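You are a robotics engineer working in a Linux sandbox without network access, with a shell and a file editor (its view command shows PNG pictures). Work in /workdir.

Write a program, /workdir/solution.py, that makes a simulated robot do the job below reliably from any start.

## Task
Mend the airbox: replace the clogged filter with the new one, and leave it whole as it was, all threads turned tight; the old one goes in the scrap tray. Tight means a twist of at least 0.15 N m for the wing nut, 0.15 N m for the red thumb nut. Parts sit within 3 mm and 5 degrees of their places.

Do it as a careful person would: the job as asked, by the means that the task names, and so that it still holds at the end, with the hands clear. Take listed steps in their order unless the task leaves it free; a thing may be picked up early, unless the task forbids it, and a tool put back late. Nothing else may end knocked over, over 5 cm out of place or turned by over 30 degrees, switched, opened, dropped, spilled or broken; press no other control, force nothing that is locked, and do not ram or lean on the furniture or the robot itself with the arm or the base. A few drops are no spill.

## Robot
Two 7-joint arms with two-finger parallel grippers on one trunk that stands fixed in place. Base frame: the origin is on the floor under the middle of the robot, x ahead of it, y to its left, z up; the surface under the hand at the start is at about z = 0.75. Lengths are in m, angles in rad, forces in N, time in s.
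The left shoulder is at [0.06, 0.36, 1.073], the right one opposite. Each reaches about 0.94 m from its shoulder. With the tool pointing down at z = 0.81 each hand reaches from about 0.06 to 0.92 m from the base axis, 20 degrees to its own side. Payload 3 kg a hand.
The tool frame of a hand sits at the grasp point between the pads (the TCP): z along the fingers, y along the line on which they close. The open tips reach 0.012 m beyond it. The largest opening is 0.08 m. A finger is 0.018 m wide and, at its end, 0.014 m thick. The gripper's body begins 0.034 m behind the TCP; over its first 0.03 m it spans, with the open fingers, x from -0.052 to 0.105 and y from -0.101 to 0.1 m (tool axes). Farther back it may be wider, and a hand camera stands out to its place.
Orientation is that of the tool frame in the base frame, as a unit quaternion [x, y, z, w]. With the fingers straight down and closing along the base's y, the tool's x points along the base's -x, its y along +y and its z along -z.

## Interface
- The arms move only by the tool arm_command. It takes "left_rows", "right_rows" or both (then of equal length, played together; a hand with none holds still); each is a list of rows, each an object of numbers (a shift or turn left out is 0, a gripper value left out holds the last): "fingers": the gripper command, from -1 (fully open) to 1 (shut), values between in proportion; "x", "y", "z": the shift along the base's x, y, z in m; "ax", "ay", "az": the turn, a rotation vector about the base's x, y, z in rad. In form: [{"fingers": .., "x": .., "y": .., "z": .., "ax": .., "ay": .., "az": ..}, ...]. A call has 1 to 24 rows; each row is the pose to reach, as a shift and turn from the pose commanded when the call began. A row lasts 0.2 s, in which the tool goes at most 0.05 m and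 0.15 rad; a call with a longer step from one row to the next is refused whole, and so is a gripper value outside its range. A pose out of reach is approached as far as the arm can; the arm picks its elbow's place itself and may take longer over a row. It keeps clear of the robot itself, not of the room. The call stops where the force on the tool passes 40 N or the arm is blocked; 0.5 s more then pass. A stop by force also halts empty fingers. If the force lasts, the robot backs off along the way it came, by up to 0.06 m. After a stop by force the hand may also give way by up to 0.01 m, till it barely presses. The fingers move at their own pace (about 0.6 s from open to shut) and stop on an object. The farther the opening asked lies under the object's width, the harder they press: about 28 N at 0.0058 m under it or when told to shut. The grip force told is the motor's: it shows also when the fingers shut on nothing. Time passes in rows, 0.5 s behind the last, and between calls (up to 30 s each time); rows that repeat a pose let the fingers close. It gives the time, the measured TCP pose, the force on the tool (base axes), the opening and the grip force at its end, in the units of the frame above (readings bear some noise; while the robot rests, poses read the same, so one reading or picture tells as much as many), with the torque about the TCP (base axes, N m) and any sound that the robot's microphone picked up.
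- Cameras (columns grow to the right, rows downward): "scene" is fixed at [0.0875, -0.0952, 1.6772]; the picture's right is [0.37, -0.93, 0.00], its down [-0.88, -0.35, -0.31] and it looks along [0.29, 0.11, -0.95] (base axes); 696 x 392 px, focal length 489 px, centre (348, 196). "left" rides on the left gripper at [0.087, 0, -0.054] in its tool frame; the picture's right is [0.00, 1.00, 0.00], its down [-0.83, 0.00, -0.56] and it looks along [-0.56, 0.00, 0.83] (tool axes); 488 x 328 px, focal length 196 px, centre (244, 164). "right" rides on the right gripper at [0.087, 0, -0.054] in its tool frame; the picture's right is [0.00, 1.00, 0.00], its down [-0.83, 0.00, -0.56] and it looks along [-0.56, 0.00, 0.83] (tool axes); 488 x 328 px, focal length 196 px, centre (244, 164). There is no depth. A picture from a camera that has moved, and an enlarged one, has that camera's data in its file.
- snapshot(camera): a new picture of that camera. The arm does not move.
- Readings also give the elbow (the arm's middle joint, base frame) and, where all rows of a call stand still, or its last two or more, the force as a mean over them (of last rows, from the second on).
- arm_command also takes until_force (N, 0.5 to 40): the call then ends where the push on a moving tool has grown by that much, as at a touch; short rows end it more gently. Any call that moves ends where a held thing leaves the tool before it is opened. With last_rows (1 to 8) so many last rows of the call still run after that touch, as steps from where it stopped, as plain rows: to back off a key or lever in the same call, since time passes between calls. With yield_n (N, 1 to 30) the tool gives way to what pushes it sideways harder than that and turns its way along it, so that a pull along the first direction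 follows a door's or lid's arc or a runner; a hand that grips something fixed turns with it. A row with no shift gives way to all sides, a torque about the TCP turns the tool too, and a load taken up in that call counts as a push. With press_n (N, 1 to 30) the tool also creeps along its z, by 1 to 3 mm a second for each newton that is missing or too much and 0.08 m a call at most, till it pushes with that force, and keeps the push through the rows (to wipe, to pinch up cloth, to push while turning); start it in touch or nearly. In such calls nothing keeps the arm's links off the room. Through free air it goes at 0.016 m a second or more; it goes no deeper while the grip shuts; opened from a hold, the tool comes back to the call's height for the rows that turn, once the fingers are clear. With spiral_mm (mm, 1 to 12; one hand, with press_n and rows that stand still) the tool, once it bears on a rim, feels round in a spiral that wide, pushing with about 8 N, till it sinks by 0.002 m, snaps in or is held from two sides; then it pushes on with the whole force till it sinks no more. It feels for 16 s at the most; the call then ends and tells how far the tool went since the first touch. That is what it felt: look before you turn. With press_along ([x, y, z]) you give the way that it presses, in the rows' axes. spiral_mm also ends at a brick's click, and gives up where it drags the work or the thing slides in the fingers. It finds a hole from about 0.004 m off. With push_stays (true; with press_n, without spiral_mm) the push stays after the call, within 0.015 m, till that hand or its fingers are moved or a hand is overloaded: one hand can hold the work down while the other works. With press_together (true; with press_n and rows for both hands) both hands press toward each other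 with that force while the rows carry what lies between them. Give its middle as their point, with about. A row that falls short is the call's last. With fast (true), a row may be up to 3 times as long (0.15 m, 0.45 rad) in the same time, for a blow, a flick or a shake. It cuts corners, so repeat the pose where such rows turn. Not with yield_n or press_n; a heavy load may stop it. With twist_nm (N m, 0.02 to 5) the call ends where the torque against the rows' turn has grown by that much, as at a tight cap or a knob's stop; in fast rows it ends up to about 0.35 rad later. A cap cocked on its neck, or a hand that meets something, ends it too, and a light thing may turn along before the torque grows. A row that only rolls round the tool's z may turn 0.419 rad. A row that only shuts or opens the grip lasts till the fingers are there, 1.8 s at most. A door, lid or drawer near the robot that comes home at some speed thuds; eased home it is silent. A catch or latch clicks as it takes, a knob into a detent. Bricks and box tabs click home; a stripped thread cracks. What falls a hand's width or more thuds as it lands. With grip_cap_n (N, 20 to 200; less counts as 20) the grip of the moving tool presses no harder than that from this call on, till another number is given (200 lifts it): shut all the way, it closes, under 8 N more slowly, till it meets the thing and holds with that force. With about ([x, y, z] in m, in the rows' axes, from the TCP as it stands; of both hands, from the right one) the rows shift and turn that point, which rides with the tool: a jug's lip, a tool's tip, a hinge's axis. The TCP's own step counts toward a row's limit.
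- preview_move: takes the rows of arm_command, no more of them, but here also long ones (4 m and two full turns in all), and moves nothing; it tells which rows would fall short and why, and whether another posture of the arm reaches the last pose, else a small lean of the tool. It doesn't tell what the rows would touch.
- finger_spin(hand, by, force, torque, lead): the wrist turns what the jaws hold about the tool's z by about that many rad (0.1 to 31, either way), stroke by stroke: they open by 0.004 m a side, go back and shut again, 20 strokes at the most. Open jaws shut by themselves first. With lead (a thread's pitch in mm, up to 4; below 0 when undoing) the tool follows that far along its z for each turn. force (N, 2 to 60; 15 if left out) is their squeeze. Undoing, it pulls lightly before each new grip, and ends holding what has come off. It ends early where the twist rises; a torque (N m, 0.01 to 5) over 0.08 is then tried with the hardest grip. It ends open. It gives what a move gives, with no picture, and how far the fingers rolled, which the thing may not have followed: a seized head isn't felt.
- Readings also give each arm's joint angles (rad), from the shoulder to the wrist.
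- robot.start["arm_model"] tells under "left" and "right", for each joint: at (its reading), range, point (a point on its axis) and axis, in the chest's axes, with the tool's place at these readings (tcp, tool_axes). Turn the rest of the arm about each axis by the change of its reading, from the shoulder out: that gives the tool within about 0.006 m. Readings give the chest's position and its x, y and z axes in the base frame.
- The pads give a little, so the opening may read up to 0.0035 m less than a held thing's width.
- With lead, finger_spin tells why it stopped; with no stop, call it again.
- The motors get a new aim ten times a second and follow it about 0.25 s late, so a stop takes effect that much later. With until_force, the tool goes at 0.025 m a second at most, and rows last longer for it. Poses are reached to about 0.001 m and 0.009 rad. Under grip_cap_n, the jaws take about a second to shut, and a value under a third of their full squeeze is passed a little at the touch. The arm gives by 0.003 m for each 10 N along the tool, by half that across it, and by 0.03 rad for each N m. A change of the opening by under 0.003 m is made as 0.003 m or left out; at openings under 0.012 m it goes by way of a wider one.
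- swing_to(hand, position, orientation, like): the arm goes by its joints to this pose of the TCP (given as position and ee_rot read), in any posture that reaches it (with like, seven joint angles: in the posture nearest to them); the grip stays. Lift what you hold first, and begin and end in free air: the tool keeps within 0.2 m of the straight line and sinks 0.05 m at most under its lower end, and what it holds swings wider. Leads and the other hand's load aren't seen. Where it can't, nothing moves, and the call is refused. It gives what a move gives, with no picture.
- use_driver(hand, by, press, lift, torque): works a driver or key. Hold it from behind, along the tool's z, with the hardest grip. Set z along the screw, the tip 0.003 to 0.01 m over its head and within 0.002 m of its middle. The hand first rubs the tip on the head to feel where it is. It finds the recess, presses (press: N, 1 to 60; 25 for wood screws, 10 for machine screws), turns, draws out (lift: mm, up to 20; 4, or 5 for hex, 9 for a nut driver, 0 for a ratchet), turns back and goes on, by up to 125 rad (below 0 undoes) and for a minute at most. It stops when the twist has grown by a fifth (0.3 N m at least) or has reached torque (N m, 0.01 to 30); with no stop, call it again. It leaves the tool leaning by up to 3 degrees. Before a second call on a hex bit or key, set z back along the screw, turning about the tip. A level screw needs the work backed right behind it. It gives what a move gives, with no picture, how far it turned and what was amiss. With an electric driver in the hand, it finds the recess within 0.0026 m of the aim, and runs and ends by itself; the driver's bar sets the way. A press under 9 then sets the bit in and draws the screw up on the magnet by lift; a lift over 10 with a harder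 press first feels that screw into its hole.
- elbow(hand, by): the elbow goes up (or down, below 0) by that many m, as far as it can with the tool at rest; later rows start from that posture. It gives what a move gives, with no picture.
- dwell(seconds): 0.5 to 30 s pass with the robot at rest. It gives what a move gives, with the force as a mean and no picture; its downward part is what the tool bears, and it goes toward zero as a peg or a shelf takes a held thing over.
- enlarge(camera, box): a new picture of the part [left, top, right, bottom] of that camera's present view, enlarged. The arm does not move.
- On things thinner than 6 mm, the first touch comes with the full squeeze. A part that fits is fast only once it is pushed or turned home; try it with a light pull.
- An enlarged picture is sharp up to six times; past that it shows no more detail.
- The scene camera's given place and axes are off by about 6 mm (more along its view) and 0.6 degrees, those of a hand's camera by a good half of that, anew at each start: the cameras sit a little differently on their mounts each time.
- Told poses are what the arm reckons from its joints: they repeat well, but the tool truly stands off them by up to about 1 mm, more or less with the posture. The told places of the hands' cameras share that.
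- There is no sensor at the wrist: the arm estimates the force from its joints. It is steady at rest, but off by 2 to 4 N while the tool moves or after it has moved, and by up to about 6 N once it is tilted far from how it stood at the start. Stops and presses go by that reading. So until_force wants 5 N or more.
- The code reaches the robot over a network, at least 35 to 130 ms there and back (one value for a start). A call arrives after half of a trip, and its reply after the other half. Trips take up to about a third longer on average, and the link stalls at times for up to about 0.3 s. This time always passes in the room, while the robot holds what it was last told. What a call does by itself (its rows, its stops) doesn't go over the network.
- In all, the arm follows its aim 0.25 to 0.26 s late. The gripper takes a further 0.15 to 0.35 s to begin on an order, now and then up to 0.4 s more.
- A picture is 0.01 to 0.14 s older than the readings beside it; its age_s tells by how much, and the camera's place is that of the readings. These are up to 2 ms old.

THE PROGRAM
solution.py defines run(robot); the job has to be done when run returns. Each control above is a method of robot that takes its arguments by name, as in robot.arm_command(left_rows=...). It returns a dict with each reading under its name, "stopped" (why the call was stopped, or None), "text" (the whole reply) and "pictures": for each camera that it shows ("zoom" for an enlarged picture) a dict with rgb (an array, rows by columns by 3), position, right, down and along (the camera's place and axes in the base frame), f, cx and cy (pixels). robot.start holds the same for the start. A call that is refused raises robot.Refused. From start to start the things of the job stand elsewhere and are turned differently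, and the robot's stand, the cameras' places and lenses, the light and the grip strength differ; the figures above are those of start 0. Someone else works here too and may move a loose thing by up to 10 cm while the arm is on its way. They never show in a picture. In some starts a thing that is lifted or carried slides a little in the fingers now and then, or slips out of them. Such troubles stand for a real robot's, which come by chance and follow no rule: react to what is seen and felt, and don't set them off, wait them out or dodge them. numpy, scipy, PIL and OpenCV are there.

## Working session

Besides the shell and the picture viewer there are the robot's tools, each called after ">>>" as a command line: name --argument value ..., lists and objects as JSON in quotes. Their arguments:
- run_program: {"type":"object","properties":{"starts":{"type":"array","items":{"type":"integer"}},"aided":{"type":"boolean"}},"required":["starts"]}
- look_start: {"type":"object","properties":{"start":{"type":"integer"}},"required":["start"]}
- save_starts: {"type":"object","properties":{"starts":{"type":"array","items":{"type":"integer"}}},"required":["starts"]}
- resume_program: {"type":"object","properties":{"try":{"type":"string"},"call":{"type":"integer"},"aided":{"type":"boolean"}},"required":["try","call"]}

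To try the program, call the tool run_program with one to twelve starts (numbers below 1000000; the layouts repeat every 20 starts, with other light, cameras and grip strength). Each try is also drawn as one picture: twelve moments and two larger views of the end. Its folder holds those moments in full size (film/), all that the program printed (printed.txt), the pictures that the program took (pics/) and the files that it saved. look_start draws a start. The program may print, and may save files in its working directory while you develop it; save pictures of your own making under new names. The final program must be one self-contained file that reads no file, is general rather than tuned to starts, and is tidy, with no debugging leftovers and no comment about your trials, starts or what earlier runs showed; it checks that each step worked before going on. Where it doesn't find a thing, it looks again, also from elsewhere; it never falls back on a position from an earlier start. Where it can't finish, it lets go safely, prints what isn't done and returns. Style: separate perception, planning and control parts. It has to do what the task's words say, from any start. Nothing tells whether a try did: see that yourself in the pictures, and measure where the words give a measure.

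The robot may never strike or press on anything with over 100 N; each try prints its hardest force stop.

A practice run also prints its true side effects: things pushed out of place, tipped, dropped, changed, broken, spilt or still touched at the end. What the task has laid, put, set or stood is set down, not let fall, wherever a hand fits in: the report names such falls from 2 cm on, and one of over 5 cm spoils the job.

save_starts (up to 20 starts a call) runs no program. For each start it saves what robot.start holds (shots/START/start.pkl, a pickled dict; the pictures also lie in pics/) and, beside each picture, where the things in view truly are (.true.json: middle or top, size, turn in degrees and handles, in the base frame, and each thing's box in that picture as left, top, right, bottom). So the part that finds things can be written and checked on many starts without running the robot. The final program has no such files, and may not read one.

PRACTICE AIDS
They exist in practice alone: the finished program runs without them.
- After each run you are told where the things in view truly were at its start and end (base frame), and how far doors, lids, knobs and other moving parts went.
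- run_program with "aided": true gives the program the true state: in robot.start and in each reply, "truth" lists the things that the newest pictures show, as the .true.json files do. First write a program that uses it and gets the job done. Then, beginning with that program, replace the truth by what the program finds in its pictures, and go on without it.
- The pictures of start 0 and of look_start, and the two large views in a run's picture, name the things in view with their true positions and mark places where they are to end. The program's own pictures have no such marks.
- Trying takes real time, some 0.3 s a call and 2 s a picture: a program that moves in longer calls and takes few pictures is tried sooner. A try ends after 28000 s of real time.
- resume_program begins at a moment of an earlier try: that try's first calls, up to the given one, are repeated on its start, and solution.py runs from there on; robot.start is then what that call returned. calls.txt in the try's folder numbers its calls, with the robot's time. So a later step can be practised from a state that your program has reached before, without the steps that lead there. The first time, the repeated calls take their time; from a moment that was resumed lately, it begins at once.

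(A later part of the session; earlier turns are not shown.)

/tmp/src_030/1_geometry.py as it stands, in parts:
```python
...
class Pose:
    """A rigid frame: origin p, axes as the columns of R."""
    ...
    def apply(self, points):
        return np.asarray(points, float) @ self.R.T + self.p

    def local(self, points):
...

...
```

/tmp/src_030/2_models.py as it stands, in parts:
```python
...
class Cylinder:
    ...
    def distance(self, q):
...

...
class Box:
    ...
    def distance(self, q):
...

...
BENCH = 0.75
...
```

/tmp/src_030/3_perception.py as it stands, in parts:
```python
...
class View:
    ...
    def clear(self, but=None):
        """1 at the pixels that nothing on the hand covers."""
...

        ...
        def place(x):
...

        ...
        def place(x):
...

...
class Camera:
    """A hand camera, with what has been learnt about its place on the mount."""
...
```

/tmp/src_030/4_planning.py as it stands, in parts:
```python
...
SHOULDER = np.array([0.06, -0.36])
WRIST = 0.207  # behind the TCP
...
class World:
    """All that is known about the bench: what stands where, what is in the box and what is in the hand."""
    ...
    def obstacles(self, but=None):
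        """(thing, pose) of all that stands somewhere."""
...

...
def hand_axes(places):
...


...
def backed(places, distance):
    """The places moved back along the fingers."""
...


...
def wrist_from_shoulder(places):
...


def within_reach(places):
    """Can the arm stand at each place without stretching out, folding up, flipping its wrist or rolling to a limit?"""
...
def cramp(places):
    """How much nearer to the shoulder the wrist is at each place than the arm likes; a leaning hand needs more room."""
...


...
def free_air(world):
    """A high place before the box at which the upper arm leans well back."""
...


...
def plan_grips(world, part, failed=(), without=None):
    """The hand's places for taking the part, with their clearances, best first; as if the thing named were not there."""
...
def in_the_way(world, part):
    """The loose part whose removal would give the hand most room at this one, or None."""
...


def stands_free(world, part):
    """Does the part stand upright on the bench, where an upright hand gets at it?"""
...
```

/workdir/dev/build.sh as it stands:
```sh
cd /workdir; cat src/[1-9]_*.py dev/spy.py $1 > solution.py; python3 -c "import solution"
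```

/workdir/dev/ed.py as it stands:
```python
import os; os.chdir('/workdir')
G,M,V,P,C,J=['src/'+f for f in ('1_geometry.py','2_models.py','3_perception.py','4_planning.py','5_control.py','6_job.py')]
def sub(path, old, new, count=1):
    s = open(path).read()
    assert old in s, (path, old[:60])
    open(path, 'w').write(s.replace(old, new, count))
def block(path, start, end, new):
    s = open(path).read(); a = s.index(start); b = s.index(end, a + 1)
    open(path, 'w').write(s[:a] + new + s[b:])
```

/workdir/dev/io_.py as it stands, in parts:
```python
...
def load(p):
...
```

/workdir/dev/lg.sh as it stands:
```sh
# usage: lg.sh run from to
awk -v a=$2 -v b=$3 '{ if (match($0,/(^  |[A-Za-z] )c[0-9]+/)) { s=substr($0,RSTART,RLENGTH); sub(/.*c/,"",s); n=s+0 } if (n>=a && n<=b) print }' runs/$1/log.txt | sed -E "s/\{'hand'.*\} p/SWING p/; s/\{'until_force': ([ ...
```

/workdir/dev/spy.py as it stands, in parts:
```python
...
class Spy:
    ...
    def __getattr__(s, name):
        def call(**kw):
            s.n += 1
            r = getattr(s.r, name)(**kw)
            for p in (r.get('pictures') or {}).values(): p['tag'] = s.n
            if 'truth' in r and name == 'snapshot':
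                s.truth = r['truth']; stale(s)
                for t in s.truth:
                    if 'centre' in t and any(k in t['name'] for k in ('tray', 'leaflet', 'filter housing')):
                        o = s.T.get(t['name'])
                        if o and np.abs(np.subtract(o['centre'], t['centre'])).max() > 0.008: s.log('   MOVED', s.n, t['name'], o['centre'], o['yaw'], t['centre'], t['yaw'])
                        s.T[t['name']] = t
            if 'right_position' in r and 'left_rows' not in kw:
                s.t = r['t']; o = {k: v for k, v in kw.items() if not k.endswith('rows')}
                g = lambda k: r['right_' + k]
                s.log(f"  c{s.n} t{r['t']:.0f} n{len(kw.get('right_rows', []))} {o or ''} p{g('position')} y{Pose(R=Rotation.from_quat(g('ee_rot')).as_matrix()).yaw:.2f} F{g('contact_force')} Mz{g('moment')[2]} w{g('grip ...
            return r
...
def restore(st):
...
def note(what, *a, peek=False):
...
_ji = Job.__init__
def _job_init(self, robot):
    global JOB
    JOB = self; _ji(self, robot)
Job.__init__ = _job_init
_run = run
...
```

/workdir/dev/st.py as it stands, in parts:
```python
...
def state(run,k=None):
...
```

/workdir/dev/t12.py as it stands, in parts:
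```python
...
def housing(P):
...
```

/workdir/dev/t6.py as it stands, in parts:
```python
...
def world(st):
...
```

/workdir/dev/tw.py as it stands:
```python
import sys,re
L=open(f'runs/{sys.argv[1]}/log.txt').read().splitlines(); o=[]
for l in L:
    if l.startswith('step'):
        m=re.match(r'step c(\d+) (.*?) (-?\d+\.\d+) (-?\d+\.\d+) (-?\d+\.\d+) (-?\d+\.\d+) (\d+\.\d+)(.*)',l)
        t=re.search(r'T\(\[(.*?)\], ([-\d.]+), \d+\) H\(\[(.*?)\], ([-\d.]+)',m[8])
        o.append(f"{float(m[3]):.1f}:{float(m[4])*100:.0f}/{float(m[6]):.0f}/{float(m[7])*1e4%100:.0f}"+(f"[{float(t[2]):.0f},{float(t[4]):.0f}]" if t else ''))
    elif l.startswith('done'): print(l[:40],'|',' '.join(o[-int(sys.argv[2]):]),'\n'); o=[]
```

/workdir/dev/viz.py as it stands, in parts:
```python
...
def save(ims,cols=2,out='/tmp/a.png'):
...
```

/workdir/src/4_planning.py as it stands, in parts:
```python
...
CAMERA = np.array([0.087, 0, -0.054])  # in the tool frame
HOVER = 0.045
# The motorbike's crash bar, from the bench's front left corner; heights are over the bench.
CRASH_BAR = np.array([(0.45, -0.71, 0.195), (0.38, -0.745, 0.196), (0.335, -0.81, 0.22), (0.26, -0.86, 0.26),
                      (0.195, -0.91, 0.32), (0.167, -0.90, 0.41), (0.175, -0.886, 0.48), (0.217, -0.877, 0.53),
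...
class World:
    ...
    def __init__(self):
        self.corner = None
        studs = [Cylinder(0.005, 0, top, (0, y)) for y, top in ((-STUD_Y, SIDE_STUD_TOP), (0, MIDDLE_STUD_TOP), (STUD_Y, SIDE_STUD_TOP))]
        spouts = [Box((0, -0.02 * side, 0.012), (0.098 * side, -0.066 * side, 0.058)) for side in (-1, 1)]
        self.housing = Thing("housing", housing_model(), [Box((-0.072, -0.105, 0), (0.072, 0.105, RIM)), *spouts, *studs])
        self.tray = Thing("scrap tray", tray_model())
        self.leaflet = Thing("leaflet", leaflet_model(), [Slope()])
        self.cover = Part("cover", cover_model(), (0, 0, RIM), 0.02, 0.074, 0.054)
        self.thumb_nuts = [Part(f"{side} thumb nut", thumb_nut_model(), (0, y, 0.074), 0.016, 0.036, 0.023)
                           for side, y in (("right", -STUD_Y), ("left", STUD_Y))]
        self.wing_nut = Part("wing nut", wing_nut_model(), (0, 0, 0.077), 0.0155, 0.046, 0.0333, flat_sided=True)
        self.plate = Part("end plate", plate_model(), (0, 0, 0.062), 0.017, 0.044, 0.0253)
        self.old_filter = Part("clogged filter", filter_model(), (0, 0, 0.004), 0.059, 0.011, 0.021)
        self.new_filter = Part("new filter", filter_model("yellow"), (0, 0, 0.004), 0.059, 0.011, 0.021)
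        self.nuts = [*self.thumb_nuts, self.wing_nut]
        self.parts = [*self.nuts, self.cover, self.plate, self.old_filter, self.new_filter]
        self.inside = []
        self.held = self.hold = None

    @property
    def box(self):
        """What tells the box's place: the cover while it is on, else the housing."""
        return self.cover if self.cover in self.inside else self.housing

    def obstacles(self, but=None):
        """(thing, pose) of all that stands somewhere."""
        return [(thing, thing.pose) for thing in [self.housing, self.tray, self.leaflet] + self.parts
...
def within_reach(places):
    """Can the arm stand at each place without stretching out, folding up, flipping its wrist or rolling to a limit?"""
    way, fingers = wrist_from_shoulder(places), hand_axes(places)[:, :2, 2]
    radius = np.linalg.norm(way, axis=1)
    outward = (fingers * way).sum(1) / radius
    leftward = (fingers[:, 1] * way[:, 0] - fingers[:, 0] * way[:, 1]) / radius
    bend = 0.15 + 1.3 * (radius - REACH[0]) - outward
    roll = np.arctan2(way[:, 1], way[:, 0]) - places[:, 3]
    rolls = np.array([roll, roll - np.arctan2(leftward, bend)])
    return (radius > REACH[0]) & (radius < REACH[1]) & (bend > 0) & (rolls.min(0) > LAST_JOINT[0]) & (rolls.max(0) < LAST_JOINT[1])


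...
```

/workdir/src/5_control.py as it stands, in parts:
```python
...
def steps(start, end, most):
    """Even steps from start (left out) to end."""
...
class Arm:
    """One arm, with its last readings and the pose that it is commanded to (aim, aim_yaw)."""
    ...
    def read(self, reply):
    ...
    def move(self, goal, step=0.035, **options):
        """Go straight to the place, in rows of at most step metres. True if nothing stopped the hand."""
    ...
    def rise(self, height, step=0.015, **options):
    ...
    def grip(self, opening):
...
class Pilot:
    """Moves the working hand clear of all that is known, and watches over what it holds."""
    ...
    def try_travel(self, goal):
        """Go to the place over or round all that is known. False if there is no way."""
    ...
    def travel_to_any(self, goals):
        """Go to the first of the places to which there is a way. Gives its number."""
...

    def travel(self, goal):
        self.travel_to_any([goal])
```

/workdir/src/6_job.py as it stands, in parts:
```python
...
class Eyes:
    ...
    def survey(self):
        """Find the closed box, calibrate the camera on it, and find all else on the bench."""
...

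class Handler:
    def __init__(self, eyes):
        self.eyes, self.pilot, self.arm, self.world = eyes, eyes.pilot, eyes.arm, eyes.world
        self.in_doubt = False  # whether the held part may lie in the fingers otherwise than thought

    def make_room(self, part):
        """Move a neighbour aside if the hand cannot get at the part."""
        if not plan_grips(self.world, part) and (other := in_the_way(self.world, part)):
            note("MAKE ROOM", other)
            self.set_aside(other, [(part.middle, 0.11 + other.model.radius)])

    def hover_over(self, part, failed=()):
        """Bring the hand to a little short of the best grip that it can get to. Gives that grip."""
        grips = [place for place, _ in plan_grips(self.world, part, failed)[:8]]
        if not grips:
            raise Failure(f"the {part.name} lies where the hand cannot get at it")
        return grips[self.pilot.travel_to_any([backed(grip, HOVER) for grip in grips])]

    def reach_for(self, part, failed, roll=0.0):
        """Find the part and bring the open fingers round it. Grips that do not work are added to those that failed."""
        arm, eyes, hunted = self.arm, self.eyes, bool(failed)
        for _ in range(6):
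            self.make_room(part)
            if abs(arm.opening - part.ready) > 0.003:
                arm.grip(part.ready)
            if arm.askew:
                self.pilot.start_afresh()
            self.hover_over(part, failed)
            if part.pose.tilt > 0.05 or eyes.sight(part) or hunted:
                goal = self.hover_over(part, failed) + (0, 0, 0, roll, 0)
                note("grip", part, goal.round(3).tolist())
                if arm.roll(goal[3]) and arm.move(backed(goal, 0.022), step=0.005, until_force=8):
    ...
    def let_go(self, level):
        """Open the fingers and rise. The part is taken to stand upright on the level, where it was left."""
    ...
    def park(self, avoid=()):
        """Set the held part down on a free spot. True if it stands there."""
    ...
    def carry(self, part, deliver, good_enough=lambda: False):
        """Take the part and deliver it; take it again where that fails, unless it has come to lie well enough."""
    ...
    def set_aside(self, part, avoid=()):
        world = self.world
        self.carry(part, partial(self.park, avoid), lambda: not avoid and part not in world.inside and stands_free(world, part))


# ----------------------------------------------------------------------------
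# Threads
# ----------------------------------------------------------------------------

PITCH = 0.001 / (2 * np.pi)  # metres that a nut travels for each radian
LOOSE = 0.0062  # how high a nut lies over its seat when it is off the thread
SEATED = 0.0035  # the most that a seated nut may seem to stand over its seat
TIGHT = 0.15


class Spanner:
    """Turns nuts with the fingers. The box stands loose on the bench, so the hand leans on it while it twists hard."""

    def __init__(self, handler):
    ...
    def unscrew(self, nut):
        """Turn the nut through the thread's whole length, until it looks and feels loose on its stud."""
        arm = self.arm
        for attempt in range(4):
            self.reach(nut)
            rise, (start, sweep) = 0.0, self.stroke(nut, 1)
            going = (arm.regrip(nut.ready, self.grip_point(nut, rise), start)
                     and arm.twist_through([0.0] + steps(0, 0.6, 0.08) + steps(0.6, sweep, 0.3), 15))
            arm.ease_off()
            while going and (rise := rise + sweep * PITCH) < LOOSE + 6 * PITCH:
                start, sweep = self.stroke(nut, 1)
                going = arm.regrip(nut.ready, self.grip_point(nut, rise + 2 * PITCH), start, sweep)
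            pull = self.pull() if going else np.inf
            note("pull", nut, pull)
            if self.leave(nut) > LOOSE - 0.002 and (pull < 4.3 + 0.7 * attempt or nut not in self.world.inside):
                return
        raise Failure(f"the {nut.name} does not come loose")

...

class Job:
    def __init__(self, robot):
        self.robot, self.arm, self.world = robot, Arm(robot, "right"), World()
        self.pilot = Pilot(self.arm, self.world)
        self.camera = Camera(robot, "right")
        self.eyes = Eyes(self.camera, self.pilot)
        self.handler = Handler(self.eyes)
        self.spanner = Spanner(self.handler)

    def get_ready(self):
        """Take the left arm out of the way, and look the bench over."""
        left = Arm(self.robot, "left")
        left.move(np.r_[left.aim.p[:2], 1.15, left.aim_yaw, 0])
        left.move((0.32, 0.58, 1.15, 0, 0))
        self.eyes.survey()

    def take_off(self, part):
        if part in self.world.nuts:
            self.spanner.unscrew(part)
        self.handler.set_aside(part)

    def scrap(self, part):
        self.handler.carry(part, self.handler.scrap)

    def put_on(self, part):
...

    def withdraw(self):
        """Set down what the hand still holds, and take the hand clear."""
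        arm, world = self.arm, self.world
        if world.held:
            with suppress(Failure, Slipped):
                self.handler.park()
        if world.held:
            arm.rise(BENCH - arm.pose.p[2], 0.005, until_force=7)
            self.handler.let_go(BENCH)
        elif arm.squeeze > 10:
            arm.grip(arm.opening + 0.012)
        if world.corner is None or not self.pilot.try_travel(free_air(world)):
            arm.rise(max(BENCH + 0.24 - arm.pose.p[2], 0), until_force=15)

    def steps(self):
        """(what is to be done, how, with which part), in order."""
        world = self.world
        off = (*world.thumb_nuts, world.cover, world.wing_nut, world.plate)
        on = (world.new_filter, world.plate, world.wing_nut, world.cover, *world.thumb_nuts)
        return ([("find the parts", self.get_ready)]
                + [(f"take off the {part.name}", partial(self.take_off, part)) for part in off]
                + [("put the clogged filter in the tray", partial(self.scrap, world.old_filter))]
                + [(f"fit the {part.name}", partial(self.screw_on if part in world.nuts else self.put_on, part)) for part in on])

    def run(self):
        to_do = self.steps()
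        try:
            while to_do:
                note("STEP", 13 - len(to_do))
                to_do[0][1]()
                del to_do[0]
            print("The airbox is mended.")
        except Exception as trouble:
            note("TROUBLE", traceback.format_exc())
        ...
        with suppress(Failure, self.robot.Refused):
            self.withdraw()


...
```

```bash
cd /workdir && for s in 95 97 91; do python3 dev/tw.py 035_start$s 14 | grep thumb | cut -c1-420; done; sh dev/lg.sh 035_start95 496 520 170 | cut -c1-170
```

```text
done c629 right thumb nut 0.2358 T([0.48 | 1.1:11/7/6[-88,-100] 1.1:19/8/5[-90,-100] 1.0:11/7/3[-90,-100] 0.9:16/6/2[-91,-100] 0.8:10/7/0[-92,-100] 0.8:34/6/0[-94,-100] 0.7:34/7/99[-97,-100] 99.0:8/5/3[-97,-100] 99.0:6/5/1[-97,-100] 99.0:16/4/1[-97,-100] 99.0:17/4/0[-98,-101] 99.0:30/3/0[-102,-101] 99.0:5/1/99[-106,-103] 99.0:6/2/99[-111,-107] 
done c742 left thumb nut 0.3064 T([0.562 | 2.0:11/5/6[-176,-118] 2.0:8/6/2 1.8:4/5/2 1.7:1/5/2 1.5:-5/5/2 1.4:16/4/2[147,-118] 1.3:6/5/1 1.2:21/4/1[135,-118] 1.1:32/5/1[131,-118] 1.1:39/5/1[128,-118] 99.0:40/5/98[123,-118] 99.0:31/4/97[121,-118] 99.0:28/3/97[120,-118] 99.0:24/0/96[120,-118] 
done c600 right thumb nut 0.2143 T([0.38 | 1.5:-2/8/0 1.4:5/7/0 1.3:-1/9/99 1.1:15/9/99[129,-94] 1.1:27/7/98[128,-94] 1.0:22/5/97[127,-94] 0.9:24/6/96[127,-94] 99.0:10/5/98[127,-95] 99.0:20/4/98[126,-95] 99.0:23/7/98[122,-95] 99.0:20/2/97[118,-95] 99.0:33/4/97[114,-95] 99.0:5/5/97[110,-97] 99.0:12/6/97[105,-101] 
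done c710 left thumb nut 0.3781 T([0.444 | 2.0:2/7/3 1.8:-2/6/3 1.7:-11/6/3 1.5:-7/8/2 1.4:1/5/2 1.3:-2/5/1 1.1:12/7/1[139,-114] 1.1:16/7/0[135,-114] 1.0:28/6/99[131,-114] 0.9:20/6/98[130,-114] 99.0:33/6/95[126,-114] 99.0:46/6/95[122,-114] 99.0:42/5/95[117,-115] 99.0:29/1/94[113,-118] 
done c667 right thumb nut 0.2361 T([0.46 | 1.1:4/4/3 0.9:12/5/0[-167,-89] 0.8:14/4/99[-169,-89] 0.8:14/4/98[-169,-89] 0.7:19/3/98[-170,-89] 0.6:16/3/98[-172,-90] 0.6:35/4/97[-175,-90] 99.0:25/2/1[-175,-90] 99.0:24/2/1[-175,-90] 99.0:9/2/99[-175,-90] 99.0:4/1/99[-175,-90] 99.0:22/3/98[-176,-90] 99.0:32/2/97[-177,-90] 99.0:36/3/97[179,-90] 
done c781 left thumb nut 0.2010 T([0.466 | 1.5:7/4/2 1.4:-3/3/1 1.3:7/3/1 1.1:6/3/1 1.0:22/4/1[-7,-90] 0.9:23/4/1[-10,-90] 0.8:29/3/0[-12,-90] 99.0:8/3/99[-12,-90] 99.0:7/2/98[-12,-90] 99.0:7/2/97[-12,-90] 99.0:6/-1/97[-12,-90] 99.0:12/1/96[-12,-90] 99.0:29/-2/95[-13,-90] 99.0:31/0/94[-15,-90] 
sight c497 housing at[0.5037,-0.1004,0.75] yaw-9.1 err[-0.49  0.39  0.  ] tyaw-9.0 tilt0 0.7154
hold c498 cover at[0.5829,-0.1131,0.8859] yaw-8.7 err[-0.14  0.95 -0.07] tyaw-9.0 tilt0 0.6758 p[ 0.24  0.22 20.07] r[-0.   -0.11 -0.34]
  c499 t807 n3  p[0.5036,-0.101,0.8741] y-0.16 F[1.2,0.2,-1.5] w0.054 g41.9 q0.2,-0.2  
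  c500 t808 n1 uf8 p[0.5036,-0.1011,0.8652] y-0.17 F[2.4,1.6,-0.3] w0.054 g41.8 q0.3,-0.2  
  c501 t809 n1 uf8 p[0.5046,-0.1007,0.8594] y-0.17 F[1.2,-0.4,-0.8] w0.054 g42.6 q0.3,-0.2  
  c502 t811 n5 uf6 p[0.5032,-0.1006,0.855] y-0.17 F[2.2,-0.4,-1.1] w0.054 g42.1 q0.3,-0.2 STOP5 touch
fit c502 cover 0.0148 [-0.68  0.05]
  c503 t829 n2 {'press_n': 8,'spiral_mm': 1.5} p[0.5037,-0.1013,0.8364] y-0.16 F[-0.8,-0.6,8.5] w0.054 g41.7 q0.3,-0.2  
felt c503 cover -0.0040 [-0.18 -0.65]
  c504 t830 n4  p[0.5029,-0.1016,0.8685] y-0.17 F[1.6,-0.4,-1.6] w0.054 g42.1 q0.2,-0.2  
  c505 t831 n2  p[0.503,-0.1019,0.9042] y-0.17 F[0.9,-1.3,-2.1] w0.054 g41.8 q0.2,-0.2  
  c506 t833 n3  p[0.5835,-0.1131,0.9059] y-0.16 F[1.5,0.0,-0.9] w0.054 g42.0 q0.3,-0.2  
sight c509 housing at[0.503,-0.1008,0.75] yaw-9.7 err[-0.18 -0.16  0.  ] tyaw-10.0 tilt0 0.7301
hold c510 cover at[0.583,-0.1134,0.8893] yaw-8.8 err[-0.02  0.56  0.3 ] tyaw-9.0 tilt0 0.6247 p[ 0.42 -0.41 16.6 ] r[-0.   -0.11 -0.12]
  c511 t836 n3  p[0.504,-0.1009,0.8705] y-0.17 F[2.3,0.7,-1.1] w0.054 g41.8 q0.2,-0.2  
  c512 t837 n1 uf8 p[0.5039,-0.1009,0.8616] y-0.17 F[0.2,0.7,-0.4] w0.054 g41.8 q0.3,-0.2  
  c513 t838 n1 uf8 p[0.5034,-0.0995,0.8556] y-0.17 F[0.9,-0.4,-0.8] w0.054 g42.0 q0.3,-0.2  
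  c514 t840 n5 uf6 p[0.5038,-0.1004,0.8491] y-0.17 F[1.9,0.3,-0.5] w0.054 g42.1 q0.3,-0.2  
  c515 t841 n2 uf7 p[0.5037,-0.1005,0.8405] y-0.17 F[2.0,-0.4,-1.4] w0.054 g41.7 q0.3,-0.2  
  c516 t843 n6 uf6 p[0.5044,-0.1007,0.8364] y-0.17 F[1.6,1.4,0.5] w0.054 g42.2 q0.3,-0.2 STOP6 touch
fit c516 cover -0.0005 [ 0.89 -0.25]
  c517 t844 n1  p[0.5039,-0.101,0.8365] y-0.17 F[1.9,1.1,0.3] w0.0739 g0.0 q0.3,-0.2  
  c518 t845 n4  p[0.5035,-0.101,0.8812] y-0.17 F[2.6,1.1,0.4] w0.0739 g0.1 q0.2,-0.2  
sight c520 cover at[0.5032,-0.1015,0.82] yaw-9.7 err[0.22 0.54 0.  ] tyaw-10.0 tilt0 0.7214
STEP c520 11
```

```bash
cd /workdir && head -c 1800 dev/t27.py; echo; cat dev/st.py | head -30; python3 - <<'E'
import pickle
s=pickle.load(open('/workdir/shots/0/start.pkl','rb'))
for k in ('left','right'): print(k,[ (j['range'],j['axis']) for j in (s['arm_model'][k]['joints'] if 'joints' in s['arm_model'][k] else [])] or s['arm_model'][k])
E
grep -n "SHOULDER\|within_reach\|cramp(\|wrist_from_shoulder\|free_air" src/*.py | cut -c1-170
```

```text
# re-run the two-stage sight on recorded views
from t25 import *
np.set_printoptions(precision=1)
R=[]
for d in [d for a in sys.argv[2:] for d in sorted(glob.glob('runs/'+a))]:
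    r=Run(d)
    for l in r.log:
        m=re.match(r'sight c(\d+) (.*?) at(\[.*?\]) yaw([-\d.]+).*tilt0 ([-\d.]+)$',l)
        if not m or not re.search(sys.argv[1],m[2]): continue
        vs=r.group(int(m[1])); th=THINGS[m[2]]; g=[Pose(p,R_) for n,p,R_ in vs[0].rec['others'] if n==m[2]][0]; t=truth_pose(vs[0],th,g.p)
        p,s=search(th.model,vs[:1],g,.012,np.pi if 'wing' in m[2] else .35)
        if s>.2: p,s=search(th.model,vs,p,.004,.003/th.model.radius,.0005)
        e=np.abs(p.p-t.p)[:2].max()*1e3; R.append((e,s))
        if (e>2.2 or s<.55) and 'tray' not in m[2]: print(d[5:],m[1],m[2],round(e,1),round(s,2),'was',m[5])
a=np.array(R); print(len(a),'err',np.percentile(a[:,0],[50,90,100]),'score',np.percentile(a[:,1],[0,5,50])*100)

from bundle import *; import pickle,time
np.set_printoptions(precision=3, suppress=True, linewidth=200)
def state(run,k=None):
    S=pickle.load(open(f'runs/{run}/states.pkl','rb')); st=S[max(S) if k is None else k]; w=World()
    T={t.name:t for t in w.parts+[w.housing,w.tray,w.leaflet]}; un=lambda p:p and Pose(*p)
    for n,p in st['things'].items(): T[n].pose=un(p)
    w.corner,w.inside=un(st['corner']),[T[n] for n in st['inside']]; return w
left {'at': [0.32969, -0.10402, 0.08255, 2.32687, 0.01047, 0.91822, 0.40474], 'range': [[-2.86234, 2.86234], [-1.72788, 1.72788], [-2.86234, 2.86234], [0.10472, 3.03687], [-2.86234, 2.86234], [-0.57596, 3.12414], [-3.64774, 2.07694]], 'point': [[0.06, 0.36, 0.0], [0.06, 0.36, 0.0], [0.0289, 0.3706, 0.3143], [0.1041, 0.3377, 0.3228], [0.4302, 0.1969, 0.1553], [0.4302, 0.1969, 0.1553], [0.5112, 0.1622, 0.0483]], 'axis': [[0.0, 0.0, -1.0], [0.3237, 0.9462, 0.0], [0.0983, -0.0336, -0.9946], [0.4001, 0.9164, 0.0086], [-0.7304, 0.3132, 0.607], [0.3943, 0.919, 0.0003], [-0.0004, -0.0001, 1.0]], 'slides':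 [False, False, False, False, False, False, False], 'tcp': [0.5112, 0.1622, -0.0517], 'tool_axes': [[-1.0, 0.0006, -0.0004], [0.0006, 1.0, 0.0001], [0.0004, 0.0001, -1.0]]}
right {'at': [0.11013, -0.2714, 0.10455, 2.48936, 0.03543, 0.92276, 0.18884], 'range': [[-2.86234, 2.86234], [-1.72788, 1.72788], [-2.86234, 2.86234], [0.10472, 3.03687], [-2.86234, 2.86234], [-0.57596, 3.12414], [-3.64774, 2.07694]], 'point': [[0.06, -0.36, 0.0], [0.06, -0.36, 0.0], [-0.0242, -0.3693, 0.3044], [0.0534, -0.3521, 0.3264], [0.4024, -0.2821, 0.1603], [0.4024, -0.2821, 0.1603], [0.4888, -0.2655, 0.0533]], 'axis': [[0.0, 0.0, 1.0], [-0.1099, 0.9939, 0.0], [-0.2665, -0.0295, 0.9634], [-0.2093, 0.9775, -0.028], [0.7829, 0.1503, -0.6038], [-0.1884, 0.9821, 0.0002], [-0.0001, 0.0002, -1.0]], 'slides': [False, False, False, False, False, False, False], 'tcp': [0.4888, -0.2655, -0.0467], 'tool_axes': [[-1.0, -0.0007, 0.0001], [-0.0007, 1.0, 0.0002], [-0.0001, 0.0002, -1.0]]}
src/4_planning.py:5:SHOULDER = np.array([0.06, -0.36])
src/4_planning.py:227:def wrist_from_shoulder(places):
src/4_planning.py:228:    return backed(places, WRIST)[..., :2] - SHOULDER
src/4_planning.py:231:def within_reach(places):
src/4_planning.py:233:    way, fingers = wrist_from_shoulder(places), hand_axes(places)[:, :2, 2]
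src/4_planning.py:243:def cramp(places):
src/4_planning.py:245:    return np.maximum(0.33 + 0.15 * np.abs(places[:, 4]) - np.linalg.norm(wrist_from_shoulder(places), axis=1), 0)
src/4_planning.py:251:    reached = within_reach(places) if len(places) else []
src/4_planning.py:305:def free_air(world):
src/4_planning.py:307:    way = world.housing.pose.p[:2] - SHOULDER
src/4_planning.py:308:    return np.r_[SHOULDER + 0.39 * way / np.linalg.norm(way), BENCH + 0.24, 0, 0]
src/4_planning.py:360:        bearing = np.arctan2(*(part.pose.p[:2] - SHOULDER)[::-1])
src/4_planning.py:369:            costs += 3 * rank + 0.002 * np.abs(places[:, 3]) - np.minimum(gaps, 0.03) + 30 * np.maximum(0.006 - gaps, 0) + 2 * cramp(places)
src/4_planning.py:410:    radius = np.linalg.norm(places[:, :2] - SHOULDER, axis=1)
src/4_planning.py:411:    keep = (edge_gap > -0.005) & (radius > EASY_REACH[0]) & (radius < EASY_REACH[1]) & within_reach(places)
src/4_planning.py:434:        way = places[:, :2] - SHOULDER
src/4_planning.py:439:                + 0.015 * np.abs(wrap(places[:, 3] + twist * (part is world.cover))) + 2 * cramp(places)
src/4_planning.py:442:            if route(world, obstacles, balls, free_air(world), raised(places[k], HOVER)):
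src/4_planning.py:459:    cost = height / 2 + 0.06 * np.abs(slant - 0.5) + 0.01 * np.abs(yaw) - 2 * np.minimum(gaps, 0.03) + 3 * hidden + 2 * cramp(places)
src/5_control.py:125:        bearing = np.arctan2(*(self.aim.p[:2] - SHOULDER)[::-1])
src/5_control.py:220:        if not self.try_travel(free_air(self.world)):
src/5_control.py:222:            self.try_travel(free_air(self.world))
src/6_job.py:679:        if world.corner is None or not self.pilot.try_travel(free_air(world)):
```

```bash
cd /workdir && cp -r src /tmp/src_035 && python3 - <<'E'
import sys; sys.path.insert(0,'dev')
from ed import *
sub(P,'SHOULDER = np.array([0.06, -0.36])\n','SHOULDER = np.array([0.06, -0.36])  # the right one\nMIRROR = {"right": np.ones(5), "left": np.array([1, -1, 1, -1, 1])}  # takes that arm\'s places to the right arm\'s, and back\n')
sub(P,'''        self.held = self.hold = None

''','''        self.held = self.hold = None
        self.side = "right"

    @property
    def shoulder(self):
        """Of the arm that is at work."""
        return SHOULDER * MIRROR[self.side][:2]

''')
block(P,'def wrist_from_shoulder','    radius = np.linalg.norm(way','''def within_reach(world, places):
    """Can the arm stand at each place without stretching out, folding up, flipping its wrist or rolling to a limit?"""
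    places = places * MIRROR[world.side]
    way, fingers = backed(places, WRIST)[:, :2] - SHOULDER, hand_axes(places)[:, :2, 2]
''')
sub(P,'def cramp(places):','def cramp(world, places):')
sub(P,'np.linalg.norm(wrist_from_shoulder(places), axis=1), 0)','np.linalg.norm(backed(places, WRIST)[:, :2] - world.shoulder, axis=1), 0)')
sub(P,'within_reach(places)','within_reach(world, places)',5)
sub(P,'cramp(places)','cramp(world, places)',5)
sub(P,'''    way = world.housing.pose.p[:2] - SHOULDER
    return np.r_[SHOULDER + 0.39''','''    way = world.housing.pose.p[:2] - world.shoulder
    return np.r_[world.shoulder + 0.39''')
E
cat dev/bundle.py; cat > dev/t34.py <<'E'
from st import *
import glob,collections
rng=np.random.default_rng(int(sys.argv[1])); Cn=collections.Counter()
for d in sorted(glob.glob('runs/035_start*')+glob.glob('runs/030_start*'))[int(sys.argv[1])::2]:
    run=d[5:]; S=pickle.load(open(d+'/states.pkl','rb'))
    for k in range(7,13):
        if k not in S: continue
        for rep in range(3):
            w=state(run,k); part=(w.new_filter,w.plate,w.wing_nut,w.cover,*w.thumb_nuts)[k-7]; p0=part.pose
            for _ in range(100):
                a=rng.uniform(0,7); p=Pose(p0.p+rng.uniform(.04,.1)*np.array([np.cos(a),np.sin(a),0]),p0.R); x,y,_z=w.corner.local(p.p)
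                pts=p.apply(part.model.hull); loc=w.corner.local(pts)
                if loc[:,0].min()>0.0 and loc[:,1].max()<0 and all(t.distance(pts,q).min()>0.01 and np.linalg.norm((q.p-p.p)[:2])>part.model.radius*.8+.01 for t,q in w.obstacles(part)) and np.abs(w.tray.pose.local(p.p)).max()>.06: break
            else: continue
            part.pose=p
            if plan_grips(w,part): r='right'
            elif in_the_way(w,part): r='room'
            else:
                w.side='left'; r='left' if plan_grips(w,part) else 'none'
                print(run,part.name,p0.p[:2],p.p[:2],r,'leaflet',w.leaflet.pose.local(p.p)[:2],'box',w.housing.pose.local(p.p)[:2],flush=True)
            Cn[part.name.split()[-1],r]+=1
print(sorted(Cn.items()))
E
cd dev; sed -i '1a import sys' t34.py; cd ..; (time python3 dev/t34.py 0 > /tmp/o0 2>&1 &  python3 dev/t34.py 1 >/tmp/o1 2>&1; wait); cat /tmp/o0 /tmp/o1
```

```text
import sys,glob; sys.path.insert(0,'/workdir/dev')
from io_ import *; from percept import *; from viz import *
MOUNT=Pose((0.0866,0,-0.0536),np.array([[0,1,0],[-0.8259,0,-0.5638],[-0.5638,0,0.8259]]).T)
def mk(p,err=None,w=0.08):
    v=View(load(p),err); v.tool=v.told*MOUNT.inverse(); v.blockers=[(fingers_model(w),v.tool)]; v.riders=list(v.blockers); return v
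def bundle(views,scene,P,free,rounds=((0.002,0.0015,0.001),(0.0007,0.0005,0.0004,0.0003),(0.0003,0.0002,0.0002))):
    """scene(P,i,view)->[(model,pose)]; P has ex,ey,ez,rx,ry,rz,fs"""
    f0=[v.f for v in views]
    def setcam(P):
        e=Pose((P['ex'],P['ey'],P['ez']),turn((P['rx'],P['ry'],P['rz'])))
        for v,f in zip(views,f0): v.pose=v.told*e; v.f=f*(1+P.get('fs',0))
    def alle(m,p,v): return joined([m.edges]+[f for s in m.solids for f in s.flanks(p.local(v.pose.p))])
    for rs in rounds:
        setcam(P); masks=[]
        for i,v in enumerate(views):
            items=scene(P,i,v); mm=[]
            for m,p in items:
                pts,_=alle(m,p,v); w=p.apply(pts); k=v.shows(w)&~m.hides(p,w,v.pose.p,-0.0003)
                for o,q in items+v.blockers:
                    if o is not m: k&=~o.hides(q,w,v.pose.p,0.0004 if (o,q) in v.blockers else -0.0002)
                mm.append(k)
            masks.append(mm)
        def place(x):
            Q=dict(P); 
            for n,d in zip(free,x): Q[n]+=d
            setcam(Q); out=[]
            for i,v in enumerate(views):
                for (m,p),k in zip(scene(Q,i,v),masks[i]):
                    pts,t=alle(m,p,v)
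                    if len(k)==len(pts) and k.sum()>3: out.append((v,p.apply(pts[k]),t[k]@p.R.T))
            return out
        x=solve_edges(place,len(free),rs)
        for n,d in zip(free,x): P[n]+=d
    setcam(P); return P
def show(P,free): print(' '.join(f'{n}={P[n]*1000:.2f}' for n in free))
def drawall(v,items,S=1):
    keep=v.blockers; v.blockers=keep+items; im=draw(v,items,S); v.blockers=keep; return im
CAM=['ex','ey','ez','rx','ry','rz']
030_start76 wing nut [0.599 0.147] [0.57  0.056] none leaflet [-0.15   0.103] box [0.09  0.105]
035_start96 right thumb nut [ 0.583 -0.304] [ 0.666 -0.323] none leaflet [-0.03  -0.269] box [ 0.195 -0.274]
[(('cover', 'right'), 36), (('filter', 'right'), 36), (('nut', 'none'), 2), (('nut', 'right'), 106), (('plate', 'right'), 36)]
030_start77 wing nut [0.401 0.242] [0.407 0.155] left leaflet [-0.275  0.092] box [0.015 0.132]
030_start81 wing nut [0.52  0.075] [0.457 0.107] left leaflet [-0.196  0.055] box [0.036 0.182]
035_start89 new filter [ 0.366 -0.311] [ 0.272 -0.294] left leaflet [-0.339 -0.303] box [-0.049 -0.287]
[(('cover', 'right'), 36), (('filter', 'left'), 1), (('filter', 'right'), 35), (('nut', 'left'), 2), (('nut', 'right'), 103), (('plate', 'right'), 36)]
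real	0m15.318s
user	0m14.618s
sys	0m0.486s
```

```bash
cd /workdir && ls runs | head -20; ls runs/001_*/pics | head -20; ls /tmp/*.png | head -40
```

```text
002_start0
003_start13
004_start13
005_start13
006_start13
007_start13
008_start13
009_start0
009_start10
009_start12
009_start13
010_start10
011_start0
011_start1
011_start2
011_start3
011_start4
011_start5
011_start6
011_start7
/tmp/a.png
/tmp/b.png
/tmp/m0.png
/tmp/m12.png
/tmp/m18.png
/tmp/m6.pngls: cannot access 'runs/001_*/pics': No such file or directory
```

```bash
cd /workdir && ls runs/002_start0/pics | head -30; python3 - <<'E'
from PIL import Image
import glob
for f in sorted(glob.glob('/workdir/runs/002_start0/pics/*.png'))[:30]: print(f[-16:],Image.open(f).size,end='; ')
E
```

```text
000_left.json
000_left.png
000_right.json
000_right.png
000_scene.json
000_scene.png
003_right.json
003_right.png
004_zoom.json
004_zoom.png
005_zoom.json
005_zoom.png
006_zoom.json
006_zoom.png
007_zoom.json
007_zoom.png
ics/000_left.png (488, 328); cs/000_right.png (488, 328); cs/000_scene.png (696, 392); cs/003_right.png (488, 328); ics/004_zoom.png (488, 328); ics/005_zoom.png (488, 328); ics/006_zoom.png (488, 328); ics/007_zoom.png (488, 328); 
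```

```bash
cd /workdir && python3 - <<'E'
from PIL import Image
im=Image.new('RGB',(976,656))
for k in range(4): im.paste(Image.open(f'/workdir/runs/002_start0/pics/00{4+k}_zoom.png').convert('RGB'),(488*(k%2),328*(k//2)))
im.save('/tmp/a.png')
E
```

```text
(no output)
```

View /tmp/a.png

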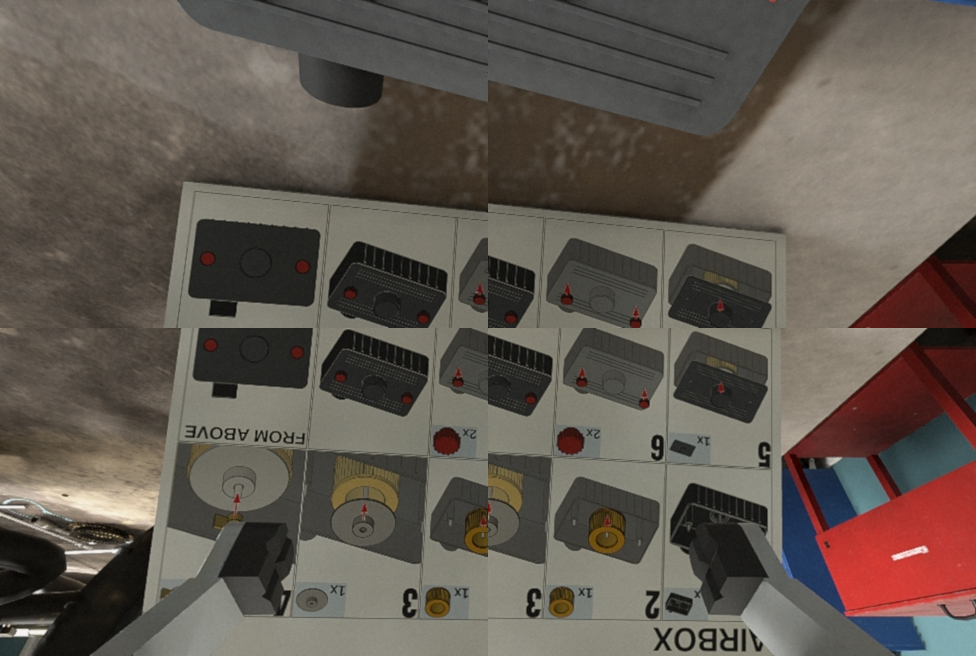

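```bash
cd /workdir && python3 - <<'E'
import sys; sys.path.insert(0,'dev')
from ed import *
sub(C,'''        bearing = np.arctan2(*(self.aim.p[:2] - SHOULDER)[::-1])
        like = [bearing, 0, 0, self.joints[3], 0, self.joints[5], bearing - self.aim_yaw]
''','''        place = self.place * MIRROR[self.side]
        bearing = np.arctan2(*(place[:2] - SHOULDER)[::-1])
        like = [bearing, 0, 0, self.joints[3], 0, self.joints[5], bearing - place[3]]
''')
sub(P,'HOVER = 0.045\n','HOVER = 0.045\nRESTS = [(0.32, -0.58, 1.15, 0, 0), (0.42, -0.36, 1.1, 0, 0), (0.42, -0.25, 1.1, 0, 0)]  # out of the other hand\'s way, best first\n')
block(J,'class Handler:','    def hover_over','''class Handler:
    def __init__(self, eyes, helper=None):
        self.eyes, self.pilot, self.arm, self.world = eyes, eyes.pilot, eyes.arm, eyes.world
        self.helper = helper  # the other hand's handler
        self.in_doubt = False  # whether the held part may lie in the fingers otherwise than thought

    def make_room(self, part):
        """If the hand cannot get at the part, move a neighbour aside, or have the other hand fetch it."""
        if plan_grips(self.world, part):
            return
        if other := in_the_way(self.world, part):
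            note("MAKE ROOM", other)
            self.set_aside(other, [(part.middle, 0.11 + other.model.radius)])
        elif self.helper:
            note("MAKE ROOM helper")
            self.pilot.stand_back()
            self.world.side = self.helper.arm.side
            try:
                self.helper.set_aside(part, [(self.arm.pose.p, 0.33)])
            finally:
                self.helper.withdraw()
                self.world.side = self.arm.side

''')
sub(J,'''        self.carry(part, partial(self.park, avoid), lambda: not avoid and part not in world.inside and stands_free(world, part))
''','''        self.carry(part, partial(self.park, avoid), lambda: not avoid and part not in world.inside and stands_free(world, part))

    def withdraw(self):
        """Set down what the hand still holds, and take the hand clear."""
        arm, world = self.arm, self.world
        if world.held:
            with suppress(Failure, Slipped):
                self.park()
        if world.held:
            arm.rise(BENCH - arm.pose.p[2], 0.005, until_force=7)
            self.let_go(BENCH)
        elif arm.squeeze > 10:
            arm.grip(arm.opening + 0.012)
        if world.corner is None or not self.pilot.try_travel(free_air(world) if self.helper else RESTS[0] * MIRROR[arm.side]):
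            arm.rise(max(BENCH + 0.24 - arm.pose.p[2], 0), until_force=15)
''')
block(J,'class Job:','    def take_off','''class Job:
    """The right hand does the work; the left one waits aside until it has to fetch something."""

    def __init__(self, robot):
        self.robot, self.world = robot, World()
        right, left = (Eyes(Camera(robot, side), Pilot(Arm(robot, side), self.world)) for side in ("right", "left"))
        self.handler = Handler(right, Handler(left))
        self.spanner = Spanner(self.handler)

    def get_ready(self):
        """Take the left arm out of the way, and look the bench over."""
        left = self.handler.helper.arm
        left.move(np.r_[left.aim.p[:2], RESTS[0][2], left.aim_yaw, 0])
        left.move(RESTS[0] * MIRROR["left"])
        self.handler.eyes.survey()

''')
block(J,'''    def withdraw(self):
        """Set down what the hand still holds, and take the hand clear."""
        arm, world = self.arm, self.world
        if world.held:
            with suppress(Failure, Slipped):
                self.handler.park()''','    def steps(self)','')
sub(J,'            self.withdraw()\n','            self.handler.withdraw()\n')
sub(C,'''    def travel(self, goal):
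        self.travel_to_any([goal])
''','''    def travel(self, goal):
        self.travel_to_any([goal])

    def stand_back(self):
        self.travel_to_any(RESTS * MIRROR[self.arm.side])
''')
sub(J,'pull < 4.3 + 0.7 * attempt','pull < 5 + 0.5 * attempt')
sub('dev/spy.py','''    JOB = self; _ji(self, robot)
''','''    JOB = self; _ji(self, robot); self.arm, self.camera = self.handler.arm, self.handler.eyes.camera
''')
sub('dev/spy.py','''            if 'right_position' in r and 'left_rows' not in kw:''','''            if 'right_position' in r:''')
sub('dev/spy.py','''g = lambda k: r['right_' + k]''','''g = lambda k: r[('left_' if 'left_rows' in kw or kw.get('hand') == 'left' else 'right_') + k]''')
E
sed -n '/^class Camera/,/^def /p' src/3_perception.py; cat dev/x3.py | head -30; sed -n '606,610p' runs/035_start90/calls.txt
```

```text
class Camera:
    """A hand camera, with what has been learnt about its place on the mount."""

    def __init__(self, robot, name):
        self.robot, self.name, self.error = robot, name, Pose()

    def view(self, riders, others):
        return View(self.robot.snapshot(camera=self.name)["pictures"][self.name], self.error, riders, others)

    def close_up(self, view, point, radius):
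        """An enlarged picture of the ball of that radius, while the hand still stands as for the view."""
        half = view.size / view.size[1] * np.clip(radius * view.scale(point), view.size[1] / 12, view.size[1] / 2)
        middle = np.clip(view.project(point) + 0.5, half, view.size - half)
        box = np.rint(np.r_[middle - half, middle + half]).astype(int).tolist()
        picture = self.robot.enlarge(camera=self.name, box=box)["pictures"]["zoom"]
        return View(picture, self.error, view.riders, view.blockers[len(view.riders):])



def _run(robot):
    job = Job(robot); arm = job.arm; P = job.pilot
    left = Arm(robot, "left"); left.move(np.r_[left.aim.p[:2], 1.15, left.aim_yaw, 0]); left.move((0.32, 0.58, 1.15, 0, 0))
    def show(t): print(t, arm.joints.round(2), arm.pose.p.round(4), round(arm.yaw, 2), round(SPY.t))
    for p in [(0.343, -0.09, 0.99, 0, 0), (0.407, -0.15, 0.99, 0.72, -0.2), (0.396, -0.2385, 0.99, 1.45, -0.4), (0.396, -0.2385, 0.87, 1.45, -0.4), (0.396, -0.2385, 0.95, 1.45, 0.6), (0.396, -0.2385, 0.87, 1.45, 0.6),
              (0.396, -0.2385, 0.95, 0, 0), (0.45, -0.3, 0.95, 3.0, 0), (0.4, -0.1, 0.95, -1.0, 0), (0.38, -0.4, 0.95, 2.0, 0), (0.5, -0.1, 0.97, -1.0, 0.7), (0.5, -0.1, 0.97, 2.0, -0.5), (0.4, -0.3, 0.95, 0, 0)]:
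        ok = P.follow([np.array(p)]); show(f'{p} {ok}')
606 1008.0 s arm_command
607 1008.1 s snapshot
608 1008.3 s enlarge
609 1011.7 s arm_command
610 1012.9 s elbow
```

```bash
cd /workdir && python3 - <<'E'
import sys; sys.path.insert(0,'dev')
from ed import *
block(P,'RESTS = [','# The motorbike','''RESTS = {"right": (0.42, -0.28, 1.08, 0, 0), "left": (0.32, 0.58, 1.15, 0, 0)}  # where a hand waits
''')
sub(C,'''
    def stand_back(self):
        self.travel_to_any(RESTS * MIRROR[self.arm.side])
''','')
sub(J,'self.pilot.stand_back()','self.pilot.travel(RESTS[self.arm.side])')
sub(J,'free_air(world) if self.helper else RESTS[0] * MIRROR[arm.side]','RESTS[arm.side]')
sub(J,'RESTS[0][2]','RESTS["left"][2]')
sub(J,'RESTS[0] * MIRROR["left"]','RESTS["left"]')
E
cat > dev/x5.py <<'E'

ST = pickle.loads(%r)
def _run(robot):
    job = Job(robot); restore(ST)
    left = job.handler.helper.arm
    steps_ = job.steps()[%d:]
    job.steps = lambda: steps_
    job.run()
E
cat > dev/res.py <<'E'
# build a solution that goes on from STEP k of a run: python3 dev/res.py 035_start90 12 [extra]
import sys,pickle,os
st=pickle.load(open(f'runs/{sys.argv[1]}/states.pkl','rb'))[int(sys.argv[2])]
open('/tmp/res.py','w').write(open('dev/x5.py').read()%(pickle.dumps(st),int(sys.argv[2])))
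os.system('sh dev/build.sh "/tmp/res.py '+' '.join(sys.argv[3:])+'"'); print('call',st['n'])
E
python3 dev/res.py 035_start90 12
```

```text
call 608
```

>>> resume_program --try "035_start90" --call 606 --aided true

```text
start 90: the program ran to its end; ended at 1325 s after 262 calls; force stops 0; side effects: none; picture: runs/036_start90/film.png
truly, at the start (base frame, m): air filter housing middle [0.374, -0.01, 0.795], turned -98.0 degrees; new filter middle [0.393, -0.202, 0.779], turned 155.0 degrees; housing cover middle [0.36, -0.009, 0.836], turned -98.0 degrees; red thumb nut middle [0.371, 0.071, 0.833], turned -98.0 degrees; red thumb nut middle [0.35, -0.088, 0.833], turned -98.0 degrees; scrap tray top [0.43, 0.308, 0.754], turned -99.0 degrees; airbox leaflet middle [0.616, -0.027, 0.883], turned -91.0 degrees; scrap tray middle [0.43, 0.308, 0.765], turned -99.0 degrees
truly, at the end (base frame, m): air filter housing middle [0.377, -0.011, 0.795], turned -99.0 degrees; housing cover middle [0.363, -0.009, 0.836], turned -99.0 degrees; red thumb nut middle [0.583, 0.21, 0.759], turned 111.0 degrees; red thumb nut middle [0.35, -0.087, 0.833], turned 103.0 degrees; clogged filter middle [0.429, 0.308, 0.783], turned -90.0 degrees; scrap tray top [0.43, 0.308, 0.754], turned -99.0 degrees; airbox leaflet middle [0.616, -0.027, 0.883], turned -91.0 degrees
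Stopped: the hand did not get round the left thumb nut. Not done: fit the left thumb nut.
cpu 41
```

```bash
cd /workdir && grep -v "^  c" runs/036_start90/log.txt | cut -c1-170 | head -24; awk '/^grip/{n++} n==1' runs/036_start90/log.txt | cut -c1-170 | head -14
```

```text
STEP c0 12
STALE c5 left thumb nut [0.5  0.22] -> [0.582, 0.209, 0.759] 111.0 0
sight c5 left thumb nut at[0.4952, 0.2168, 0.75] yaw-29.9 err[-86.79   7.79   0.  ] tyaw201.0 tilt0 0.0292
HUNT c5 left thumb nut
clues c11 left thumb nut [[0.584, 0.21, 0.759]] T([0.582, 0.209, 0.759], 111.0, 0) H([0.377, -0.011], -99.0)
examined c22 left thumb nut at[0.5822, 0.2101, 0.7503] yaw-1.1 err[0.23 1.08 0.35] tyaw201.0 tilt0 0.0046 [0.582, 0.2099, 0.762] 0.7869
MAKE ROOM helper c22
sight c41 left thumb nut at[0.5819, 0.2229, 0.75] yaw-1.1 err[-0.1  13.88  0.  ] tyaw201.0 tilt0 0.6092
grip c44 left thumb nut [0.582, 0.223, 0.766, -1.067, -0.4]
HUNT c48 left thumb nut
clues c58 left thumb nut [[0.579, 0.214, 0.759]] T([0.35, -0.087, 0.833], 103.0, 0) H([0.377, -0.011], -99.0)
examined c65 left thumb nut at[0.5847, 0.2141, 0.7423] yaw-0.2 err[ 1.4   4.28 -7.75] tyaw201.0 tilt0 0.0367 [0.5829, 0.214, 0.7552] 0.7639
sight c74 left thumb nut at[0.5882, 0.2047, 0.7423] yaw-0.2 err[ 5.22 -5.29 -7.74] tyaw201.0 tilt0 0.6425
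grip c76 left thumb nut [0.588, 0.205, 0.761, -1.396, -0.58]
HUNT c80 left thumb nut
clues c91 left thumb nut [[0.579, 0.214, 0.759]] T([0.35, -0.087, 0.833], 103.0, 0) H([0.377, -0.011], -99.0)
examined c98 left thumb nut at[0.584, 0.2151, 0.7442] yaw6.6 err[ 0.38  4.77 -5.82] tyaw201.0 tilt0 0.0803 [0.5833, 0.214, 0.7546] 0.7616
sight c110 left thumb nut at[0.589, 0.2064, 0.7442] yaw6.6 err[ 5.97 -3.59 -5.79] tyaw201.0 tilt0 0.7122
grip c112 left thumb nut [0.589, 0.206, 0.761, -1.193, -0.58]
HUNT c116 left thumb nut
clues c126 left thumb nut [[0.579, 0.214, 0.759]] T([0.35, -0.087, 0.833], 103.0, 0) H([0.377, -0.011], -99.0)
examined c133 left thumb nut at[0.5838, 0.2143, 0.7443] yaw0.2 err[ 0.18  4.23 -5.71] tyaw201.0 tilt0 0.0639 [0.5832, 0.2142, 0.7546] 0.7734
grip c143 left thumb nut [0.583, 0.214, 0.76, -1.306, -0.4]
HUNT c147 left thumb nut
grip c44 left thumb nut [0.582, 0.223, 0.766, -1.067, -0.4]
  c45 t1068 n0  p[0.574, 0.2387, 0.8079] y-1.07 F[-2.0, 1.4, 1.4] Mz0.08 w0.0359 g0.1 q0.4,-0.2  
  c46 t1069 n0 {'until_force': 8} p[0.5781, 0.2302, 0.7865] y-1.07 F[-1.9, 1.6, 2.0] Mz0.11 w0.0359 g0.1 q0.5,-0.2  
  c47 t1071 n0 {'until_force': 8} p[0.5803, 0.2264, 0.7747] y-1.07 F[-2.3, 2.9, 0.9] Mz-0.01 w0.0359 g0.1 q0.5,-0.1 STOP row 5 (left hand): force on tool changed by as mu
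  c48 t1072 n0  p[0.5728, 0.2382, 0.807] y-1.07 F[-0.7, 3.1, 0.7] Mz0.02 w0.0359 g0.0 q0.4,-0.2  
HUNT c48 left thumb nut
  c49 t1073 n0  p[0.5723, 0.238, 0.8617] y-1.07 F[-2.7, 1.9, 1.2] Mz0.09 w0.0359 g0.0 q0.3,-0.2  
  c50 t1074 n0  p[0.5725, 0.2382, 0.9155] y-1.07 F[-3.5, 1.1, 2.7] Mz0.13 w0.0359 g0.1 q0.1,-0.3  
  c51 t1076 n0  p[0.5735, 0.2387, 0.9698] y-1.06 F[-2.7, 1.7, 1.1] Mz0.11 w0.0359 g0.1 q0.0,-0.3  
  c52 t1077 n0  p[0.5664, 0.2346, 0.9709] y-0.85 F[-1.3, 2.0, 2.2] Mz0.0 w0.0359 g0.1 q-0.0,-0.3  
  c53 t1078 n0  p[0.5603, 0.2323, 0.9704] y-0.64 F[-1.1, 1.3, 0.4] Mz0.01 w0.0359 g0.1 q-0.0,-0.3  
  c54 t1079 n0  p[0.5542, 0.2285, 0.9699] y-0.43 F[-0.8, 3.4, 1.7] Mz-0.01 w0.0359 g0.1 q-0.0,-0.3  
  c55 t1080 n0  p[0.5478, 0.2255, 0.9705] y-0.21 F[-2.8, 1.5, 2.6] Mz-0.03 w0.0359 g0.0 q-0.0,-0.2  
  c56 t1082 n0  p[0.5421, 0.2228, 0.97] y0.00 F[-0.5, 1.5, 2.7] Mz0.04 w0.0359 g0.1 q0.0,-0.2  
```

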